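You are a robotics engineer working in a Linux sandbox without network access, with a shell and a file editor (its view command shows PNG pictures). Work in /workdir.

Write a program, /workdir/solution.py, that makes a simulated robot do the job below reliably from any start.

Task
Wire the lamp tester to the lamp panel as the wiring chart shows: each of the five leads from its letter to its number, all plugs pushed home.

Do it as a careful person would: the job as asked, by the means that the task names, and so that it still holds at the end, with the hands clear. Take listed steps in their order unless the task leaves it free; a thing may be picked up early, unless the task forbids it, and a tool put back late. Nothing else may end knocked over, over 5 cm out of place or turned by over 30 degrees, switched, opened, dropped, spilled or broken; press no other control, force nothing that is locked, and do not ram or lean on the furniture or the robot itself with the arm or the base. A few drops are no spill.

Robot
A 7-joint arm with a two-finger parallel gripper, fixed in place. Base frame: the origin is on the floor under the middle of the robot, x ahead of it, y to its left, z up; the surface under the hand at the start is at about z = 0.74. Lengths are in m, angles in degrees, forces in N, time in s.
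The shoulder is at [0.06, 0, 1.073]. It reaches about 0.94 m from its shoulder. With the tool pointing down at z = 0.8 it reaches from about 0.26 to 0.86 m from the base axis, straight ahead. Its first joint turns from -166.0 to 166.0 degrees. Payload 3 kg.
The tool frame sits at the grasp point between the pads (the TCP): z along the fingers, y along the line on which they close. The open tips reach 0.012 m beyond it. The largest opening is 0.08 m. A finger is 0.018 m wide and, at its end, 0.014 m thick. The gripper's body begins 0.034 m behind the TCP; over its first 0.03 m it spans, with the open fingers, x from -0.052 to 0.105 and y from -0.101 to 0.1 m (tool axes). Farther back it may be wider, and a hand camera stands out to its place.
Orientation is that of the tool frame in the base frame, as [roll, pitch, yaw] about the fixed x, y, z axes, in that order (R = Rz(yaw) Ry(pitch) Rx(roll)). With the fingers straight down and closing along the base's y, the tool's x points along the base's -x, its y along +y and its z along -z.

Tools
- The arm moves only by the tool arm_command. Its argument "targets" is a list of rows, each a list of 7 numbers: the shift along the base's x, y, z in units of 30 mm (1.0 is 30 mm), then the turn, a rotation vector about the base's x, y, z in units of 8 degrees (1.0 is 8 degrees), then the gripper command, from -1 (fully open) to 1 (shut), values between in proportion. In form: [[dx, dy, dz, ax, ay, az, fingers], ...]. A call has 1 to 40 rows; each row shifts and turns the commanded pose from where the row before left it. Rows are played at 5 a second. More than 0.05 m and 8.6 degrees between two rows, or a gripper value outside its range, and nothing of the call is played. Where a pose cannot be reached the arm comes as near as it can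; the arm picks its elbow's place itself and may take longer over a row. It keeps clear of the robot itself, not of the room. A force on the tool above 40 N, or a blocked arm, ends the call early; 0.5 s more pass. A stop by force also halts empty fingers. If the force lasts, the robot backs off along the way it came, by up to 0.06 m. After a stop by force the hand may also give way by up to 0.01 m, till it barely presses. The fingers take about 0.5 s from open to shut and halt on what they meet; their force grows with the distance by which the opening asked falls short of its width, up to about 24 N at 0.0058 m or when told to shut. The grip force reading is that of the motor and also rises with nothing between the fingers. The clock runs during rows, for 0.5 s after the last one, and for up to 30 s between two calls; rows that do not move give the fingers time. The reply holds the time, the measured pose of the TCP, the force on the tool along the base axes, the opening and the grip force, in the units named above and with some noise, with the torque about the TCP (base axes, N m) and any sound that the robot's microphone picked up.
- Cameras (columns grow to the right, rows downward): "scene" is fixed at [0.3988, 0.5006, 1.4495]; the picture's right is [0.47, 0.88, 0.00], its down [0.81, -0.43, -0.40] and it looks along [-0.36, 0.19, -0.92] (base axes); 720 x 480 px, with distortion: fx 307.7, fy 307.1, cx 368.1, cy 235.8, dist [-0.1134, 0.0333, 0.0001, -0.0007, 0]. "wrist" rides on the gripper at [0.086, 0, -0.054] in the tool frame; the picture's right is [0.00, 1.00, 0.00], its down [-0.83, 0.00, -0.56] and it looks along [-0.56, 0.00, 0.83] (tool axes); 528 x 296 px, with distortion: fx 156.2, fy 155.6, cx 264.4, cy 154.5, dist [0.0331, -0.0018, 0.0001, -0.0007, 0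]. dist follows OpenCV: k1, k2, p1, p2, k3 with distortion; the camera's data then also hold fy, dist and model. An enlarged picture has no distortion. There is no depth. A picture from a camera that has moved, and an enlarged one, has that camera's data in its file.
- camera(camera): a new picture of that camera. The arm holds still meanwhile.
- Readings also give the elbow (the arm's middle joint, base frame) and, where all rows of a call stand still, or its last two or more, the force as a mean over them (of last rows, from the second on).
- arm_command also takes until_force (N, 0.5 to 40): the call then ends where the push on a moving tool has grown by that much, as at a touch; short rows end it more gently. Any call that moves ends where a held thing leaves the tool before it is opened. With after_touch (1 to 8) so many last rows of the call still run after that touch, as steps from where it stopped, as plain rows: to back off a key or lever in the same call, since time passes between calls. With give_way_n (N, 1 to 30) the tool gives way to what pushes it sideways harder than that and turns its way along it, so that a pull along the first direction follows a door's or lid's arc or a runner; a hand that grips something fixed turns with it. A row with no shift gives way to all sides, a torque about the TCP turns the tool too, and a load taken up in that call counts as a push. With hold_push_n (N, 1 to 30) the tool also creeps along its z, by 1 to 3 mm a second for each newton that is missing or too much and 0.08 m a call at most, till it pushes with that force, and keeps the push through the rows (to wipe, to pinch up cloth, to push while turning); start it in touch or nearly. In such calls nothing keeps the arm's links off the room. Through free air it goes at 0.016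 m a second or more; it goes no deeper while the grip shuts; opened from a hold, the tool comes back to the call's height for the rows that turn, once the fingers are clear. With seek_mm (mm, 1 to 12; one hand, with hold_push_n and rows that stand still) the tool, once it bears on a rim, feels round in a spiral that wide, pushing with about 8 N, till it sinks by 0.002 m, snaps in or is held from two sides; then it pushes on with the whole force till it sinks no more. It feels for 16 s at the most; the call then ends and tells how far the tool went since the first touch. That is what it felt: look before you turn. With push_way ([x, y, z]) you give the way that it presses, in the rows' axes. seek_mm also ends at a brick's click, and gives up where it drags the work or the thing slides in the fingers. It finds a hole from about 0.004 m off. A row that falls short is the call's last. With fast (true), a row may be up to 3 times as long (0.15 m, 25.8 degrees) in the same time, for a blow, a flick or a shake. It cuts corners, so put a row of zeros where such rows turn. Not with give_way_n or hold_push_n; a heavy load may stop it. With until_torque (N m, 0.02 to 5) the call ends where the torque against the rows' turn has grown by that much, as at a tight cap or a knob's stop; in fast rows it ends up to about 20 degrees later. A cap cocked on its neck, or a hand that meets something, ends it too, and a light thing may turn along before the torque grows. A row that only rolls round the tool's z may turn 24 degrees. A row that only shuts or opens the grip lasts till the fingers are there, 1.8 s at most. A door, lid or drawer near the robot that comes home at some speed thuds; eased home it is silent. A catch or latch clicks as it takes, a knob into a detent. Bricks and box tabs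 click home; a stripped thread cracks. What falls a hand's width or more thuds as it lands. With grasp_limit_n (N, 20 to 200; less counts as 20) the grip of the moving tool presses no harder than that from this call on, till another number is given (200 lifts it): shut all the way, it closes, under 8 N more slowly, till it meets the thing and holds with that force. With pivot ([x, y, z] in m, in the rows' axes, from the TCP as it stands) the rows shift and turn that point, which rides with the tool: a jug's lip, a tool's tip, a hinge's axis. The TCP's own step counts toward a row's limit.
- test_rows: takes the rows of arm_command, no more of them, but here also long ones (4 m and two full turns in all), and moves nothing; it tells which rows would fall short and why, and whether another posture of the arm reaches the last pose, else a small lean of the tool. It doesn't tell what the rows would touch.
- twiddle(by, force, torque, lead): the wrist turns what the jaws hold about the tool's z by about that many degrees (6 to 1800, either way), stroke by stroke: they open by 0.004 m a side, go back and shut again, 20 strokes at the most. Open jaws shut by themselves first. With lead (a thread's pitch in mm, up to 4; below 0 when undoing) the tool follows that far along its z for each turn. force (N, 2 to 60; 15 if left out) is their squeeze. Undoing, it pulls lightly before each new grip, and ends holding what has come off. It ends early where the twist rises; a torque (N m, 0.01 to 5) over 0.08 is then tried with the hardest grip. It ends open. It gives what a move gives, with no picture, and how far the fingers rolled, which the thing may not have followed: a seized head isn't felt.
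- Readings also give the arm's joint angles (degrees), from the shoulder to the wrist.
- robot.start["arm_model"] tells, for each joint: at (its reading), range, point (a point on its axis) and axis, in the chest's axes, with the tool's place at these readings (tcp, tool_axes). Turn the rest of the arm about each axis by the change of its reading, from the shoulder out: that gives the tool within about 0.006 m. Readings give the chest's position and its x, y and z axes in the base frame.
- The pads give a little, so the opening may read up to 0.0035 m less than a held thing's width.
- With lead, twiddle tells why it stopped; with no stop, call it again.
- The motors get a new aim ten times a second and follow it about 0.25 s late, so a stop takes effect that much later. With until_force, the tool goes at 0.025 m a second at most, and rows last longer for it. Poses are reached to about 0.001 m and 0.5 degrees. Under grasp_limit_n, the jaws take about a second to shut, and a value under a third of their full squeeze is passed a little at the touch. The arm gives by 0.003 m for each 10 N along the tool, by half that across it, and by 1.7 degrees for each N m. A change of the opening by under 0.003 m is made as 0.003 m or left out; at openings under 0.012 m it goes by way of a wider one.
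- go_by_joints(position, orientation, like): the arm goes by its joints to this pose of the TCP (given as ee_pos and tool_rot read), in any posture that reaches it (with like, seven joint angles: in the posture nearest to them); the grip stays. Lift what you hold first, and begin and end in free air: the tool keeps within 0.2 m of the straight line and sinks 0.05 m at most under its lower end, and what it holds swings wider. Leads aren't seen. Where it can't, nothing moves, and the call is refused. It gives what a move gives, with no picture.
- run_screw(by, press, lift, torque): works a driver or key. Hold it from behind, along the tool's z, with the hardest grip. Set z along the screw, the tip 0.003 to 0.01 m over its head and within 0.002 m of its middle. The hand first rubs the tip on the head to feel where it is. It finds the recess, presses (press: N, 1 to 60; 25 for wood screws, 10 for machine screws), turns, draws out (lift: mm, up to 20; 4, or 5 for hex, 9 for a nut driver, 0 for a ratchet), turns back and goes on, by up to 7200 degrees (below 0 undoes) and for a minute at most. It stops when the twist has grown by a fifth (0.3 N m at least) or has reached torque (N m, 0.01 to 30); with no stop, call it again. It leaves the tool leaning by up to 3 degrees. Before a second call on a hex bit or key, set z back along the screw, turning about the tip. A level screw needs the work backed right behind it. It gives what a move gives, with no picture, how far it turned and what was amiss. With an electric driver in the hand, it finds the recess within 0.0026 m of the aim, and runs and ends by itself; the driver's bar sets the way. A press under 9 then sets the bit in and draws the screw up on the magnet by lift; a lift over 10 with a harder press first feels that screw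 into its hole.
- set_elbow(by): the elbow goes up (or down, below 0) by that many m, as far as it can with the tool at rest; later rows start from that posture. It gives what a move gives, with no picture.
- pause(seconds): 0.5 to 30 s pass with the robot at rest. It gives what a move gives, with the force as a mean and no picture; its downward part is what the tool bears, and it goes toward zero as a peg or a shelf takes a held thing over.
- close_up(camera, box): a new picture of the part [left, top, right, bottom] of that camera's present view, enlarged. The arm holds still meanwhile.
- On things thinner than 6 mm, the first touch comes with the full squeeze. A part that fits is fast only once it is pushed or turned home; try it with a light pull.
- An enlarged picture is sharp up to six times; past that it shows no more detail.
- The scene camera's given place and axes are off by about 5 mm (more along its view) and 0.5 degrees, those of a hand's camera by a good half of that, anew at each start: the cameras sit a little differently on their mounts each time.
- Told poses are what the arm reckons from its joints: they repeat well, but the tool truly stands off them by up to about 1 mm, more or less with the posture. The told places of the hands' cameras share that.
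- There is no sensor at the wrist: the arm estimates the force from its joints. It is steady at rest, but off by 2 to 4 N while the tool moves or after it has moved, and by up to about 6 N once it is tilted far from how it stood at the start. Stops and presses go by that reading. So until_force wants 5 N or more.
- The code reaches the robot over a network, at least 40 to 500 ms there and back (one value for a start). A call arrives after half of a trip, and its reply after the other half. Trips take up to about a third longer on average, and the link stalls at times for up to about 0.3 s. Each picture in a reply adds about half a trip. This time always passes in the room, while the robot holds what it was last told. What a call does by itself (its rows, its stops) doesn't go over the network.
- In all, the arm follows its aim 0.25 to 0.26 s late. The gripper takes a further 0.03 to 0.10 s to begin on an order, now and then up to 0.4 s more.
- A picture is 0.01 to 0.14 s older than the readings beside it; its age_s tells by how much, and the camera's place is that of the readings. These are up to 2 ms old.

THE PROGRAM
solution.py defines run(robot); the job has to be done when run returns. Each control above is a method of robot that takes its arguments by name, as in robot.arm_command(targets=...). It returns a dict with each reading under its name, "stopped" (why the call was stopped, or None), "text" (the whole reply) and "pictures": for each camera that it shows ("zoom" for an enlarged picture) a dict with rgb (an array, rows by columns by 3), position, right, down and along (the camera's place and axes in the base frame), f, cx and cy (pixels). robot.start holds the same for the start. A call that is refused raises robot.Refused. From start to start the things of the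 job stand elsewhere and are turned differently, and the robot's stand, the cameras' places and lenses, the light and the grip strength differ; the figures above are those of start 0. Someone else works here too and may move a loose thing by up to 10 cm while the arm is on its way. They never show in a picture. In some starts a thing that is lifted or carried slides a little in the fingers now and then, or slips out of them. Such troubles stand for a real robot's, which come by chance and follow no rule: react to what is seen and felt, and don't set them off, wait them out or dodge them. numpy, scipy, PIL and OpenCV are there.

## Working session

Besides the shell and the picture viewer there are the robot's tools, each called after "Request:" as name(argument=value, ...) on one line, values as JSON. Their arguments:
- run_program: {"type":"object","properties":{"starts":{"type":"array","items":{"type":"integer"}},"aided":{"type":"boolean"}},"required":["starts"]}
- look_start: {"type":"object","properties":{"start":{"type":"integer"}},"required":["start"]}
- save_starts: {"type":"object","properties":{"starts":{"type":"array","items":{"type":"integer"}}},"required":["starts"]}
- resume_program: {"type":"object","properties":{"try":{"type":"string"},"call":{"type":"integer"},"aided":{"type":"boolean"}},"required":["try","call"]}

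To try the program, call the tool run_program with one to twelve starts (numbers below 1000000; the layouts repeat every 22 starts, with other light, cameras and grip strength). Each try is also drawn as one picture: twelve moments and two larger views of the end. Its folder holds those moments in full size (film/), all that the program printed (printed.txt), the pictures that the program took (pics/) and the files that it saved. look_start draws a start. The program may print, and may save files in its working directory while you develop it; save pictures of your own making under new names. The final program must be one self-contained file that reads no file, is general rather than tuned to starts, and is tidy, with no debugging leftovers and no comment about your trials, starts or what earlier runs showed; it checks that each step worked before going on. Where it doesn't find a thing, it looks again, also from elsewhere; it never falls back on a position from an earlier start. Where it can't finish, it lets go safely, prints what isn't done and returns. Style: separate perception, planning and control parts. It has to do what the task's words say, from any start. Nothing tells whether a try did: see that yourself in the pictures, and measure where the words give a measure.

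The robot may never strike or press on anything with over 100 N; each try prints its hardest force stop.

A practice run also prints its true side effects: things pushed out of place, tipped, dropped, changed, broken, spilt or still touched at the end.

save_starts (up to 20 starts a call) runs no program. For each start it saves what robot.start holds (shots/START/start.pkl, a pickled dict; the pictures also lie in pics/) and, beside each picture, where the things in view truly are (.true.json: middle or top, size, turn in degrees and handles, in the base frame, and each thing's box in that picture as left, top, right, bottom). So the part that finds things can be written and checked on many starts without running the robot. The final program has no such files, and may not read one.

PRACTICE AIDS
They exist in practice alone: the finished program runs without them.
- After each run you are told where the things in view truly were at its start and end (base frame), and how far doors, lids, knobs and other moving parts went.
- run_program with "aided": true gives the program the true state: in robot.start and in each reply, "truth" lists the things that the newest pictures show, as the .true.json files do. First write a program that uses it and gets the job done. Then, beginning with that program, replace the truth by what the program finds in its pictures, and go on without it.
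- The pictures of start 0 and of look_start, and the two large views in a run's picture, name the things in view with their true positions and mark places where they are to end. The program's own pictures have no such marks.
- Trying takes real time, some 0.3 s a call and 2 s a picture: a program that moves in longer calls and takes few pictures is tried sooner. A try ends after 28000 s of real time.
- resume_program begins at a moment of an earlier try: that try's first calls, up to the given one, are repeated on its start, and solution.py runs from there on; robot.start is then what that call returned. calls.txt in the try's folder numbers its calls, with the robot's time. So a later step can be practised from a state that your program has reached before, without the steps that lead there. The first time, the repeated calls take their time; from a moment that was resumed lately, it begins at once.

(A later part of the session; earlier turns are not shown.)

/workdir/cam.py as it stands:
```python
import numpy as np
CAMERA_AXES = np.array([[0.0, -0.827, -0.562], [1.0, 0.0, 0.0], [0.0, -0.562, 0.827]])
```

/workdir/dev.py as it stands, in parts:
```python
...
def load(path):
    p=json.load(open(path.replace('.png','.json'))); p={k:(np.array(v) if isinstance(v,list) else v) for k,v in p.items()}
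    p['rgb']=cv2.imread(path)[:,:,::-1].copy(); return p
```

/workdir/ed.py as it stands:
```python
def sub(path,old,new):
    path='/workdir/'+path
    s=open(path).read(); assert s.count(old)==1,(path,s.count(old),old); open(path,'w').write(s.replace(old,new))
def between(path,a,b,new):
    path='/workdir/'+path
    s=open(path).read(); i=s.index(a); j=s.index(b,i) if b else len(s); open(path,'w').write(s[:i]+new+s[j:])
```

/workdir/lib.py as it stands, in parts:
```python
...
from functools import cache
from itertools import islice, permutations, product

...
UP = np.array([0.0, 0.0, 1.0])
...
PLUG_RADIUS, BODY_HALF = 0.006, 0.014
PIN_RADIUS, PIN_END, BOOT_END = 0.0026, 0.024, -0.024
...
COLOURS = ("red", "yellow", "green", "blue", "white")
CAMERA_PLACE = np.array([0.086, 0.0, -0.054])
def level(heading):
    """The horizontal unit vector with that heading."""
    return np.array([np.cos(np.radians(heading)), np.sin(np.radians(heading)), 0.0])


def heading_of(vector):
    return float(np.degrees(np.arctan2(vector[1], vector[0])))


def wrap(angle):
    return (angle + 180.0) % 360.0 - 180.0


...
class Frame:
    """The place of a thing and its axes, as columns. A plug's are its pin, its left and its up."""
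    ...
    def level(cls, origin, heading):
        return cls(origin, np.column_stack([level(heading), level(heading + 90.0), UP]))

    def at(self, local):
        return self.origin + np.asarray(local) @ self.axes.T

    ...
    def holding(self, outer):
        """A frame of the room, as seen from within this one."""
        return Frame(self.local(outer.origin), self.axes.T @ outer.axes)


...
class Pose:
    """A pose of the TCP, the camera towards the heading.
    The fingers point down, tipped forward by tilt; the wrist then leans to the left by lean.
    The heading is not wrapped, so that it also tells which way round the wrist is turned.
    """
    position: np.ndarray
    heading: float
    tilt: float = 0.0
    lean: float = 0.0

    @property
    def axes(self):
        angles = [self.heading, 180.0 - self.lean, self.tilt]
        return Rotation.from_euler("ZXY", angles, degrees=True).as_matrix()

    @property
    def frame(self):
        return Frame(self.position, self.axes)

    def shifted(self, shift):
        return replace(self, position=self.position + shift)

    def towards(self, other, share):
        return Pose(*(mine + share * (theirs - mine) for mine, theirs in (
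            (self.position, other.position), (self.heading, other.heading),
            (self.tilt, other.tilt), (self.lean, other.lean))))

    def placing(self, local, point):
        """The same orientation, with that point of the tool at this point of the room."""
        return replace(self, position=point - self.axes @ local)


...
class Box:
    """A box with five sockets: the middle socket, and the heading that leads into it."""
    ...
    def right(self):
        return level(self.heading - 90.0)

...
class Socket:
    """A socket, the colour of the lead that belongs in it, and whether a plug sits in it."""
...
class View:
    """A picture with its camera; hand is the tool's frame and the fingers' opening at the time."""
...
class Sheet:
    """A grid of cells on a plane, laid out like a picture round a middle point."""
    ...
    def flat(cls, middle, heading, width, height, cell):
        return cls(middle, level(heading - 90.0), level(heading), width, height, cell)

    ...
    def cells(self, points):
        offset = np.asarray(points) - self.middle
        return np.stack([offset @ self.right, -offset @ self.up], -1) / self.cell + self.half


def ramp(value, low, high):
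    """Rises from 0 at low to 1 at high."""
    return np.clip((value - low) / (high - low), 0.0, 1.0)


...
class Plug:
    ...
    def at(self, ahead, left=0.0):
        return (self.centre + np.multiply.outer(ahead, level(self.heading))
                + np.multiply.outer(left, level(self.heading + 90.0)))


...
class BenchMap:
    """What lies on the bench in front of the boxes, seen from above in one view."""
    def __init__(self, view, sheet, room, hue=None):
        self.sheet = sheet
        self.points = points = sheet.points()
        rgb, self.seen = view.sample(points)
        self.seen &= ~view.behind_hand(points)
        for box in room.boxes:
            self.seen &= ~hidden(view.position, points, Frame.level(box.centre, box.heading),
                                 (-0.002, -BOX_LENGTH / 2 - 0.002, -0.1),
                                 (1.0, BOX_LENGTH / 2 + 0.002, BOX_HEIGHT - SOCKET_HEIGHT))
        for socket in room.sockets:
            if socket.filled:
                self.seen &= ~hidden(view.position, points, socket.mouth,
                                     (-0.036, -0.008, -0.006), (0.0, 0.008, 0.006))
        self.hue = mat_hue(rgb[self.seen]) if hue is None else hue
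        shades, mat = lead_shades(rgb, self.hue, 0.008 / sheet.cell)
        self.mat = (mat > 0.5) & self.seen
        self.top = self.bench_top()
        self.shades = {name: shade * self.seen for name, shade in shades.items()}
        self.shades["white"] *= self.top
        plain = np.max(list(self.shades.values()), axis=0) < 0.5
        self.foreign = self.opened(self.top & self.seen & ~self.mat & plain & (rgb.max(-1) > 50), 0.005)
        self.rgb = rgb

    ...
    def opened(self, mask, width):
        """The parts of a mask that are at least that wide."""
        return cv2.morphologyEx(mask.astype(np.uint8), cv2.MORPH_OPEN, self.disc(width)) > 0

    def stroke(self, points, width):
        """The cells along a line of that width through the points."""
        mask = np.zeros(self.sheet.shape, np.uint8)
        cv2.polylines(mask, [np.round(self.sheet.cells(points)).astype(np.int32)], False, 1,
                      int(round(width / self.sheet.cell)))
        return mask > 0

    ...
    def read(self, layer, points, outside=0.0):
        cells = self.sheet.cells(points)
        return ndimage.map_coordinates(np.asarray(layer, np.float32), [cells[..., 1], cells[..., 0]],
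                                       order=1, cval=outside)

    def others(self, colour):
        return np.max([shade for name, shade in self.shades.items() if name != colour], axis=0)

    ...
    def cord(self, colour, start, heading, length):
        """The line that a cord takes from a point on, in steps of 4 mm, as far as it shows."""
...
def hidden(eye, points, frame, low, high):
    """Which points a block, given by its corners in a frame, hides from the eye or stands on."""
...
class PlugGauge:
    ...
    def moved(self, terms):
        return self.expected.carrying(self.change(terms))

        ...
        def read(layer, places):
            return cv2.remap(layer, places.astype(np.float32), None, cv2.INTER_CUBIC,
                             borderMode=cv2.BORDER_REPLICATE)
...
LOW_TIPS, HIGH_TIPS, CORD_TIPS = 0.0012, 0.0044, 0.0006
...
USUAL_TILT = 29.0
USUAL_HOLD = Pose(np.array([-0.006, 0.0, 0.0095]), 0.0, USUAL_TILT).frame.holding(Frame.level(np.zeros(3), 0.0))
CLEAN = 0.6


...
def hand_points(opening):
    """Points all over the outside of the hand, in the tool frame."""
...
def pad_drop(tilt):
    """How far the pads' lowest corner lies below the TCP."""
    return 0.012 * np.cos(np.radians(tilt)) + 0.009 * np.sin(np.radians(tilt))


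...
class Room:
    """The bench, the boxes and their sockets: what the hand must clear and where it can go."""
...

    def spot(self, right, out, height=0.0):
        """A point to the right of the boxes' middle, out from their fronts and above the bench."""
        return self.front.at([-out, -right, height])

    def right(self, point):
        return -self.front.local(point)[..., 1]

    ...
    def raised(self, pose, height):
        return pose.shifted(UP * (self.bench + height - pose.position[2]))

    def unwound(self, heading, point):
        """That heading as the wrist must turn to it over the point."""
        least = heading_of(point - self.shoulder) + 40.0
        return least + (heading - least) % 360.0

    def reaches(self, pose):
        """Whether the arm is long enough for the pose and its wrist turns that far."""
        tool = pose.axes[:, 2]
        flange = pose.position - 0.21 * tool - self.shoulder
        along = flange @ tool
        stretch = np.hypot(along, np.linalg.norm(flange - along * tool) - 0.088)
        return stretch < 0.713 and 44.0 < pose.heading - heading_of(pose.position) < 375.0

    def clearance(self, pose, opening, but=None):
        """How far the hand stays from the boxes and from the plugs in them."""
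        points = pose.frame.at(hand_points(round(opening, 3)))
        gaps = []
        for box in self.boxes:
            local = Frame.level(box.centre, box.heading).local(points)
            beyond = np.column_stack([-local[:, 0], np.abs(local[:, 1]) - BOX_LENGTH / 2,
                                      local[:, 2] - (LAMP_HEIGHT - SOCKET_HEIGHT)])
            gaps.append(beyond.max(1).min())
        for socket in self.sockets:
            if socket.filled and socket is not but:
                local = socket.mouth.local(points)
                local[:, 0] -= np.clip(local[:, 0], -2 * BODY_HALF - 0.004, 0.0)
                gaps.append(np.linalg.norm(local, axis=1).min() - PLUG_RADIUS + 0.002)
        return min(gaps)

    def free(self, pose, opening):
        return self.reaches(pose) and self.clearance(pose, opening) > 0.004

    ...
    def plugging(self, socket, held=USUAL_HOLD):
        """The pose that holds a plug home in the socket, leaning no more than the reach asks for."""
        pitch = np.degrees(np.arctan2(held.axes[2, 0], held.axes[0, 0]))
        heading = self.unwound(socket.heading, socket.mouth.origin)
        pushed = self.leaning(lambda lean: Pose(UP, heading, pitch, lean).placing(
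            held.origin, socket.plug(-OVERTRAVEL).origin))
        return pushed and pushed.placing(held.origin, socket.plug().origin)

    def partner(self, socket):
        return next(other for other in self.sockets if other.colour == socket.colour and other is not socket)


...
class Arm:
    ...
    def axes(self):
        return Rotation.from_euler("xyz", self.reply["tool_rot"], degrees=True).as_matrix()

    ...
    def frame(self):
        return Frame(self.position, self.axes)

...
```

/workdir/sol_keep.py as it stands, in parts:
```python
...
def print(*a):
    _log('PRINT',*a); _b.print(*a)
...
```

```bash
cd /workdir; python - <<'E'
from ed import *
sub('src/00_head.py','from itertools import islice, permutations, product','from itertools import islice, pairwise, permutations, product')
sub('src/50_plan.py','CLEAN = 0.6\n','DRAPE_KNEE, DRAPE_LEG, HANGING = 0.075, 0.167, 0.13\nCLEAN = 0.6\n')
sub('src/50_plan.py','''    def clearance(self, pose, opening, but=None):
        """How far the hand stays from the boxes and from the plugs in them."""
        points = pose.frame.at(hand_points(round(opening, 3)))''','''    def clearance(self, pose, opening, plugged):
        """How far the hand stays from the boxes and from plugs in those sockets."""
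        points = pose.frame.at(hand_points(round(opening, 3)))''')
sub('src/50_plan.py','''        for socket in self.sockets:
            if socket.filled and socket is not but:
                local = socket.mouth.local(points)
                local[:, 0] -= np.clip(local[:, 0], -2 * BODY_HALF - 0.004, 0.0)
                gaps.append(np.linalg.norm(local, axis=1).min() - PLUG_RADIUS + 0.002)
''','''        for socket in plugged:
            local = socket.mouth.local(points)
            local[:, 0] -= np.clip(local[:, 0], -2 * BODY_HALF - 0.004, 0.0)
            gaps.append(np.linalg.norm(local, axis=1).min() - PLUG_RADIUS + 0.002)
''')
sub('src/50_plan.py','self.clearance(pose, opening) > 0.004','self.clearance(pose, opening, self.filled) > 0.004')
sub('src/50_plan.py','''    def spot(self, right, out, height=0.0):''','''    @property
    def filled(self):
        return [socket for socket in self.sockets if socket.filled]

    def ends(self, colour):
        return [socket for socket in self.sockets if socket.colour == colour]

    def partner(self, socket):
        return next(other for other in self.ends(socket.colour) if other is not socket)

    def spot(self, right, out, height=0.0):''')
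between('src/50_plan.py','''    def partner(self, socket):
        return next(other for other in self.sockets''',None,'''    def drape(self, colour):
        """Points along the V in which a lead comes to lie once both its plugs are in."""
        first, second = [socket.mouth.origin for socket in self.ends(colour)]
        out = -level(self.heading)
        depth = np.sqrt(max(DRAPE_LEG ** 2 - ((second - first) ** 2).sum() / 4, 0.0))
        corners = [first, first + DRAPE_KNEE * out, (first + second) / 2 + (DRAPE_KNEE + depth) * out,
                   second + DRAPE_KNEE * out, second]
        return np.vstack([np.linspace(a, b, 40) for a, b in pairwise(corners)])

    def covers(self, colour, plug):
        """From 0 to 1, how surely that lead would lie over the plug once it is plugged in."""
        distance = np.linalg.norm((self.drape(colour) - plug.at(-0.006))[:, :2], axis=1).min()
        return float(ramp(-distance, -0.028, -0.014))

    def blocks(self, colour, socket):
        """Whether that lead's plugs would be in the way of the hand at the socket."""
        pose = self.plugging(socket)
        return pose is not None and self.clearance(pose, 0.02, self.ends(colour)) < 0.004


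@dataclass
class Grasp:
    """A way to take hold of a lead at or near one of its plugs.

    lying is where the plug is taken to be once the pads have lined it up, or once its cord is
    drawn straight; draw is how far it has to be drawn back before it can be lifted.
    """
    plug: Plug
    pose: Pose
    opening: float
    lying: Frame
    draw: float
    cost: float
    on_cord: bool

    @property
    def held(self):
        """The plug in the tool frame."""
        return self.pose.frame.holding(self.lying)


class Grasps:
    """The ways to take one plug, rated by what lies round it and by what has been tried there."""

    def __init__(self, room, bench, plug, tried):
        self.room, self.bench, self.plug, self.tried = room, bench, plug, tried
        self.cord = bench.cord(plug.colour, plug.at(BOOT_END), plug.heading + 180.0, 0.18)
        own = (bench.stroke(plug.at(np.array([-0.010, 0.020])), 0.018) | bench.stroke(self.cord, 0.008)
               | bench.stroke(np.vstack([plug.at(-0.010), self.cord[:2]]), 0.012))
        pin = bench.stroke(plug.at(np.array([0.017, 0.023])), 0.008)
        leads = np.maximum(bench.shades[plug.colour] * ~own, bench.others(plug.colour) * ~pin)
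        bulky = bench.opened((leads > 0.5) | (bench.foreign & ~own), 0.008)
        hanging = np.zeros_like(leads)
        for socket in room.filled:
            near = np.linalg.norm(bench.points - socket.mouth.origin, axis=-1) < HANGING
            hanging = np.maximum(hanging, bench.shades[socket.colour] * near * leads)
        self.layers = np.dstack([leads, hanging, bulky]).astype(np.float32)
        crossed = bench.stroke(plug.at(np.array([0.0, 0.032])), 0.012) & (leads > 0.5)
        self.draw = 0.036 if crossed.sum() * bench.sheet.cell ** 2 > 8e-6 else 0.015

    def clutter(self, point, heading, tilt, opening, tips):
        """What would get under the fingers, which costs up to 1, or between them, which costs 3."""
        outer = opening / 2 + 0.016
        ahead, aside = np.meshgrid(np.arange(-0.024, 0.0181, 0.001), np.arange(-outer, outer, 0.001))
        points = Frame.level(point, heading).at(np.dstack([ahead, aside, 0.0 * ahead]))
        leads, hanging, bulky = cv2.split(cv2.remap(
            self.layers, self.bench.sheet.cells(points).astype(np.float32), None, cv2.INTER_LINEAR))
        low, middle, high = [(ahead > back - 0.0015) & (ahead < front + 0.0015)
                             for back, front in (pad_span(tilt, height) for height in (0.003, 0.014, 0.024))]
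        areas, weights = np.transpose([
            (leads[low].sum() / 20.0, 1.0 if tips < 0.004 else 0.15),
            (leads[middle & (np.abs(aside) < 0.005)].sum() / 20.0, 3.0),
            (hanging[high].sum() / 25.0, 0.6),
            (hanging[high & (np.abs(aside) < opening / 2 + 0.003)].sum() / 20.0, 3.0),
            (bulky[middle].sum() / 20.0, 3.0)])
        return float((np.minimum(areas, 1.0) + 0.05 * areas) @ weights)

    def grasp(self, point, heading, tilt, opening, tips, lying, cost, on_cord=False):
        position = np.array([*point[:2], self.room.bench + tips + pad_drop(tilt)])
        pose = Pose(position, self.room.unwound(heading, point), tilt)
        cost += self.clutter(point, heading, tilt, opening, tips)
        for old in self.tried:
            cost += 0.5 * np.exp(-(np.linalg.norm(old.position - position) / 0.006) ** 2
                                 - ((old.heading - pose.heading) / 25.0) ** 2)
        return Grasp(self.plug, pose, opening, lying, self.draw, cost, on_cord)

    def on_body(self, offset, skew, tilt, tips, cost):
        plug, slant = self.plug, (skew + 90.0) % 180.0 - 90.0
        angle = np.radians(abs(slant))
        opening = 2 * (PLUG_RADIUS / np.cos(angle) + 0.014 * np.tan(angle) + 0.004)
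        lying = Frame.level(plug.at(offset) - offset * level(plug.heading + slant), plug.heading + slant)
        cost += 0.4 * angle + 0.2 * (tips > LOW_TIPS)
        return self.grasp(plug.at(offset), plug.heading + skew, tilt, opening, tips, lying, cost)

    def for_plugging(self, socket):
        """Grasps from which the plug can go straight into the socket, best first."""
        room = self.room
        grasps = [self.on_body(offset, skew, tilt, tips, 12.0 * abs(offset + 0.006) + 0.006 * abs(tilt - USUAL_TILT))
                  for offset in (-0.0035, -0.006, -0.0085, -0.011) for skew in range(-36, 37, 12)
                  for tilt in (22.0, USUAL_TILT, 38.0) for tips in (LOW_TIPS, HIGH_TIPS)]
        for grasp in sorted(grasps, key=lambda grasp: grasp.cost):
            if room.free(grasp.pose, grasp.opening):
                end = room.plugging(socket, grasp.held)
                if end is not None and abs(end.heading - grasp.pose.heading) < 130.0:
                    yield grasp

    def for_carrying(self):
        """Grasps by which the plug can be laid elsewhere, best first."""
        return self.movable(self.on_body(offset, skew + flip, tilt, tips, 10.0 * abs(offset + 0.003) + 0.002 * tilt)
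                            for offset in (-0.011, -0.006, 0.0, 0.006, 0.011) for skew in (-24, -12, 0, 12, 24)
                            for flip in (0, 180) for tilt in (0.0, 25.0) for tips in (LOW_TIPS, HIGH_TIPS))

    def for_dragging(self):
        """Grasps on the cord, by which the plug can be drawn out from under other leads, best first."""
        grasps = []
        for n in range(3, len(self.cord) - 2, 2):
            point, heading = self.cord[n], heading_of(self.cord[n - 2] - self.cord[n + 2])
            if all(np.linalg.norm(point - socket.mouth.origin) > HANGING
                   for socket in self.room.ends(self.plug.colour) if socket.filled):
                lying = Frame.level(point + (0.004 * n - BOOT_END) * level(heading), heading)
                grasps += [self.grasp(point, heading + flip, tilt, 0.014, CORD_TIPS, lying,
                                      0.5 + 0.01 * n + 0.002 * tilt, on_cord=True)
                           for flip in (0, 180) for tilt in (0.0, 25.0)]
        return self.movable(grasps)

    def movable(self, grasps):
        turn = 0.6 * wrap(self.room.heading - self.plug.heading)
        for grasp in sorted(grasps, key=lambda grasp: grasp.cost):
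            turned = replace(grasp.pose, heading=grasp.pose.heading + turn)
            if self.room.free(grasp.pose, grasp.opening) and self.room.reaches(self.room.raised(turned, 0.05)):
                yield grasp


@dataclass
class Job:
    """A plug and its socket, or None where the plug only has to make way for the earlier leads."""
    plug: Plug
    socket: Socket | None
    other_end: Frame | None
    earlier: tuple = ()


def laying_pose(room, bench, grasp, job):
    """The pose that leaves the held plug on a clear spot, from which it can be plugged in."""
    plug, held = grasp.plug, grasp.held
    barred = bench.opened(bench.foreign | ~bench.top, 0.002)
    taken = barred | bench.opened((bench.others(plug.colour) > 0.5) | ~bench.seen, 0.002)
    if job.other_end is not None:
        taken |= bench.stroke(job.other_end.at([[-0.05, 0.0, 0.0], [PIN_END, 0.0, 0.0]]), 0.012)
    for colour in job.earlier:
        taken |= bench.stroke(room.drape(colour), 0.008)
    space, hand_space = bench.distances(taken), bench.distances(barred)

    centres = np.array([room.spot(right, out, PLUG_RADIUS) for right in np.arange(-0.21, 0.26, 0.01)
                        for out in np.arange(0.06, 0.24, 0.01)])
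    if grasp.on_cord:
        pulled = np.array([heading_of(plug.centre - centre) for centre in centres])
        usable = ((np.abs(wrap(pulled - heading_of(plug.centre - grasp.pose.position))) < 60.0)
                  & (np.linalg.norm(plug.centre - centres, axis=1) > 0.03))
        centres, headings = centres[usable], pulled[usable]
    else:
        centres, headings = np.repeat(centres, 3, 0), room.heading + np.tile([-20.0, 0.0, 20.0], len(centres))
    pointing = np.column_stack([np.cos(np.radians(headings)), np.sin(np.radians(headings)), 0.0 * headings])
    gaps = np.min([bench.read(space, centres + ahead * pointing) for ahead in (-0.02, -0.005, 0.01)], 0)
    costs = (60.0 * np.maximum(0.03 - gaps, 0.0) + 2.0 * np.linalg.norm(centres - plug.centre, axis=1)
             + 0.002 * np.abs(wrap(headings - plug.heading)) + 0.003 * np.abs(wrap(headings - room.heading)))
    if job.other_end is not None:
        other = job.other_end.origin
        apart = np.linalg.norm(centres - other, axis=1)
        swapped = (room.right(centres) - room.right(other)) * (room.right(plug.centre) - room.right(other)) < 0.0
        costs += 2.0 * np.maximum(apart - 0.15, 0.0) + 100.0 * np.maximum(apart - 0.33, 0.0) + 0.4 * swapped

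    for n in np.argsort(costs):
        turn = wrap(headings[n] - heading_of(grasp.lying.axes[:, 0]))
        pose = replace(grasp.pose, heading=grasp.pose.heading + turn).placing(held.origin, centres[n])
        pose = room.raised(pose, grasp.pose.position[2] - room.bench + (0.006 if grasp.on_cord else 0.001))
        again = Pose(centres[n] + 0.01 * UP, room.unwound(headings[n], centres[n]), USUAL_TILT)
        if bench.read(hand_space, pose.position[None])[0] > 0.02 and room.free(pose, grasp.opening) and room.free(again, 0.02):
            return pose
    return None


class Planner:
    """Chooses what to do next, and remembers what has not worked."""

    def __init__(self, room):
        self.room = room
        self.tried, self.failed, self.moved = [], [], Counter()
        self.blocking = {(first, later) for first, later in permutations(COLOURS, 2)
                         if any(room.blocks(first, socket) for socket in room.ends(later))}

    def setbacks(self, plug):
        return sum(old.colour == plug.colour and np.linalg.norm(old.centre - plug.centre) < 0.015
                   for old in self.failed)

    def loose_plugs(self, bench):
        """For each lead that is not done, those of its plugs that are seen on the bench."""
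        loose = {}
        for colour in COLOURS:
            count = sum(not socket.filled for socket in self.room.ends(colour))
            if count:
                plugs = sorted(bench.plugs(colour), key=lambda plug: 0.12 * self.setbacks(plug) - plug.score)
                loose[colour] = plugs[:count]
        return loose

    def other_end(self, plug, plugs):
        ends = [socket.plug() for socket in self.room.ends(plug.colour) if socket.filled]
        ends += [Frame.level(other.centre, other.heading) for other in plugs if other is not plug]
        return ends[0] if ends else None

    def next_end(self, bench, plugs):
        """The cost and the job of plugging in one more end of a lead, if possible without crossing it."""
        room, options = self.room, []
        for plug in plugs:
            grasps, other_end = Grasps(room, bench, plug, self.tried), self.other_end(plug, plugs)
            for socket in room.ends(plug.colour):
                if socket.filled:
                    continue
                direct, partner = next(grasps.for_plugging(socket), None), room.partner(socket)
                cost = 0.5 * min(direct.cost if direct else np.inf, 1.5) + 0.4 * self.setbacks(plug)
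                if partner.filled:
                    cost -= 2.0
                elif other_end is None:
                    cost += 1.0
                else:
                    start, end, other, other_socket = room.right(np.array(
                        [plug.centre, socket.mouth.origin, other_end.origin, partner.mouth.origin]))
                    crossings = np.count_nonzero(np.diff(np.sign([start - other, end - other, end - other_socket])))
                    cost += 0.7 * crossings + 0.5 * abs(end - start)
                options.append((cost, Job(plug, socket, other_end)))
        return min(options, key=lambda option: option[0])

    def next_job(self, bench):
        """Takes the leads in the order in which their cords come to lie over the fewest loose plugs."""
        room, loose = self.room, self.loose_plugs(bench)
        starts = {colour: self.next_end(bench, plugs) for colour, plugs in loose.items() if plugs}
        if not starts:
            return None
        cover = {(colour, later): [room.covers(colour, plug) for plug in loose[later]]
                 for colour, later in permutations(starts, 2)}

        def cost(order):
            covered = sum(np.max([cover[colour, later] for colour in order[:n]], axis=0).sum()
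                          for n, later in enumerate(order) if n)
            return starts[order[0]][0] + covered + 5.0 * len(self.blocking & set(combinations(order, 2)))
        order = min(permutations(starts), key=cost)
        if not any(socket.filled for socket in room.ends(order[0])):
            for n, later in enumerate(order[1:], 1):
                for plug, covered in zip(loose[later], cover[order[0], later]):
                    if covered > 0.5 and self.moved[later] < 3 and not self.setbacks(plug):
                        return Job(plug, None, self.other_end(plug, loose[later]), order[:n])
        return starts[order[0]][1]


''')
sub('src/00_head.py','import islice, pairwise','import combinations, islice, pairwise')
sub('src/40_leads.py','''    def stroke(self, points, width):''','''    def distances(self, mask):
        """How far each cell lies from the mask."""
        return cv2.distanceTransform((~mask).astype(np.uint8), cv2.DIST_L2, 5) * self.sheet.cell

    def stroke(self, points, width):''')
sub('src/40_leads.py','''        for socket in room.sockets:
            if socket.filled:
                self.seen &= ~hidden(view.position, points, socket.mouth,
                                     (-0.036, -0.008, -0.006), (0.0, 0.008, 0.006))''','''        for socket in room.filled:
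            self.seen &= ~hidden(view.position, points, socket.mouth, (-0.036, -0.008, -0.006), (0.0, 0.008, 0.006))''')
E
sh mk.sh; cat > t8.py <<'E'
from lib import *
from cam import *
import pickle,time
CH=dict(red=(0, 1), yellow=(1, 0), green=(2, 3), blue=(3, 4), white=(4, 2))
ims=[]
for i in (1,7,8,9,16,6):
    D=pickle.load(open(f'runs/009_start{i}/D.pkl','rb')); p=D['survey'][0]
    boxes=[Box(*b) for b in D['boxes2']]
    R=np.column_stack([p['right'],p['down'],p['along']])@CAMERA_AXES.T
    v=View(p,D['mount'],(Frame(p['position']-R@CAMERA_PLACE,R),0.02))
    sockets=[Socket(n+str(k+1),Frame.level(b.socket(k),b.heading),c) for c,ix in CH.items() for n,b,k in zip('TP',boxes,ix)]
    room=Room(boxes,sockets,np.array([.06,0,1.073]))
    t=time.time(); m=BenchMap(v,Sheet.flat(room.spot(.02,.15,.007),room.heading,0.62,0.34,0.001),room)
    P=Planner(room); j=P.next_job(m); print(i,P.blocking,j.plug.colour,j.socket and j.socket.name,j.earlier,round(time.time()-t,1))
    loose=P.loose_plugs(m)
    def c(order): return sum(max([room.covers(e,q) for e in order[:n]],default=0) for n,l in enumerate(order) for q in loose[l])
    o=min(permutations(COLOURS),key=c); print('  best',o,round(c(o),2))
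    im=np.clip(m.rgb,0,255).astype(np.uint8).copy()
    for col,rgb in zip(COLOURS,[(255,0,0),(255,255,0),(0,160,0),(0,0,255),(255,255,255)]):
        cv2.polylines(im,[np.round(m.sheet.cells(room.drape(col))).astype(np.int32)],False,rgb,1)
    if j.socket is None:
        g=next(Grasps(room,m,j.plug,[]).for_carrying()); ps=laying_pose(room,m,g,j)
        cv2.arrowedLine(im,*[tuple(np.round(m.sheet.cells(x.position)).astype(int)) for x in (g.pose,ps)],(255,0,255),2)
    ims.append(im)
cv2.imwrite('v/a.png',np.vstack([np.hstack(ims[k:k+2]) for k in (0,2,4)])[:,:,::-1])
E
python t8.py
```

```text
1 {('green', 'blue'), ('red', 'blue')} yellow None ('blue', 'green', 'red', 'white') 1.3
  best ('blue', 'green', 'red', 'white', 'yellow') 1.73Traceback (most recent call last):
  File "/workdir/t8.py", line 22, in <module>
    g=next(Grasps(room,m,j.plug,[]).for_carrying()); ps=laying_pose(room,m,g,j)
StopIteration
```

View /workdir/v/a.png

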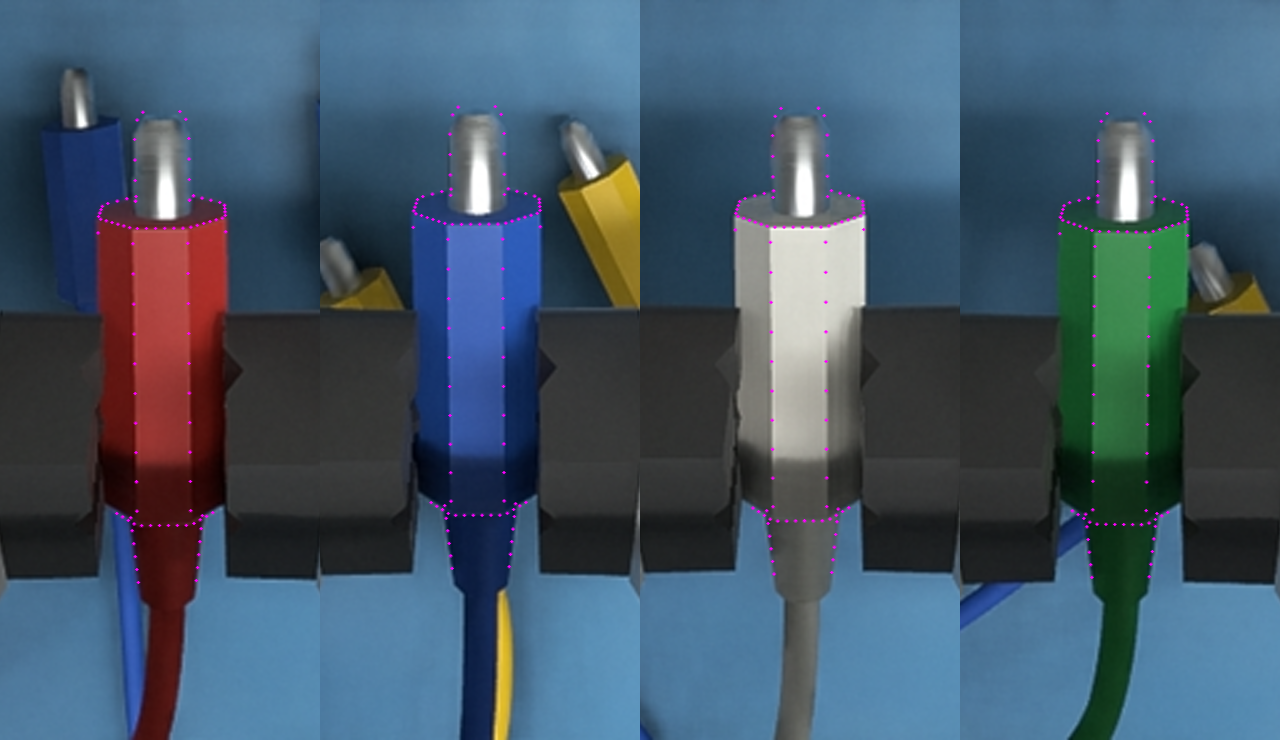

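```bash
cd /workdir; python - <<'E'
from ed import *
sub('t8.py','''        g=next(Grasps(room,m,j.plug,[]).for_carrying()); ps=laying_pose(room,m,g,j)
''','''        G=Grasps(room,m,j.plug,[]); g=next(G.for_carrying(),None) or next(G.for_dragging()); ps=laying_pose(room,m,g,j); print('  ',g.on_cord,g.cost)
''')
sub('t8.py','''    im=np.clip(''','''    print('  ',[(q.colour[0],round(room.right(q.centre)*1000+113),round(np.hypot(*q.centre[:2]),3),[None if g is None else round(g.cost,2) for G in [Grasps(room,m,q,[])] for g in (next(G.for_plugging(room.ends(q.colour)[0]),None),next(G.for_carrying(),None),next(G.for_dragging(),None))]) for l in loose.values() for q in l if room.right(q.centre)>.1])
    im=np.clip(''')
E
python t8.py 2>&1 | sed 's/np.float64//g'
```

```text
1 {('green', 'blue'), ('red', 'blue')} yellow None ('blue', 'green', 'red', 'white') 1.3
  best ('blue', 'green', 'red', 'white', 'yellow') 1.73
   [('y', 292, (0.879), [(0.0), None, 0.63]), ('y', 331, (0.916), [None, None, 0.8])]
   True 0.6283695281948896
7 set() green None ('red', 'yellow', 'blue') 1.4
  best ('red', 'yellow', 'blue', 'green', 'white') 2.4
   [('y', 304, (0.796), [(0.15), (0.08), 0.69]), ('y', 341, (0.836), [(0.56), None, 1.04])]
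   False 0.03
8 set() blue None ('white', 'green', 'red', 'yellow') 1.4
  best ('white', 'green', 'red', 'yellow', 'blue') 1.5
   [('y', 276, (0.789), [(0.05), (0.11), 0.68]), ('y', 317, (0.832), [(0.25), (0.33), 0.82]), ('b', 228, (0.729), [(0.0), (0.03), 0.53])]
   False 0.03
9 set() green None ('red', 'white') 1.5
  best ('red', 'white', 'green', 'blue', 'yellow') 1.5
   [('y', 255, (0.684), [(0.0), (0.05), 0.64]), ('y', 294, (0.723), [(0.0), (0.03), 0.7])]
   False 0.03
16 {('green', 'blue'), ('red', 'blue')} white None ('blue', 'red', 'yellow') 1.4
  best ('red', 'yellow', 'blue', 'white', 'green') 2.79
   [('y', 250, (0.845), [(0.0), (0.08), 0.65]), ('b', 224, (0.807), [(0.46), (0.47), 1.7])]
   False 0.03
6 set() yellow T2 () 1.2
  best ('yellow', 'blue', 'red', 'white', 'green') 1.37
   [('y', 281, (0.753), [(0.0), (0.08), 0.53]), ('y', 322, (0.789), [(0.0), (0.03), 0.53]), ('b', 225, (0.703), [(0.0), (0.08), 0.53])]
```

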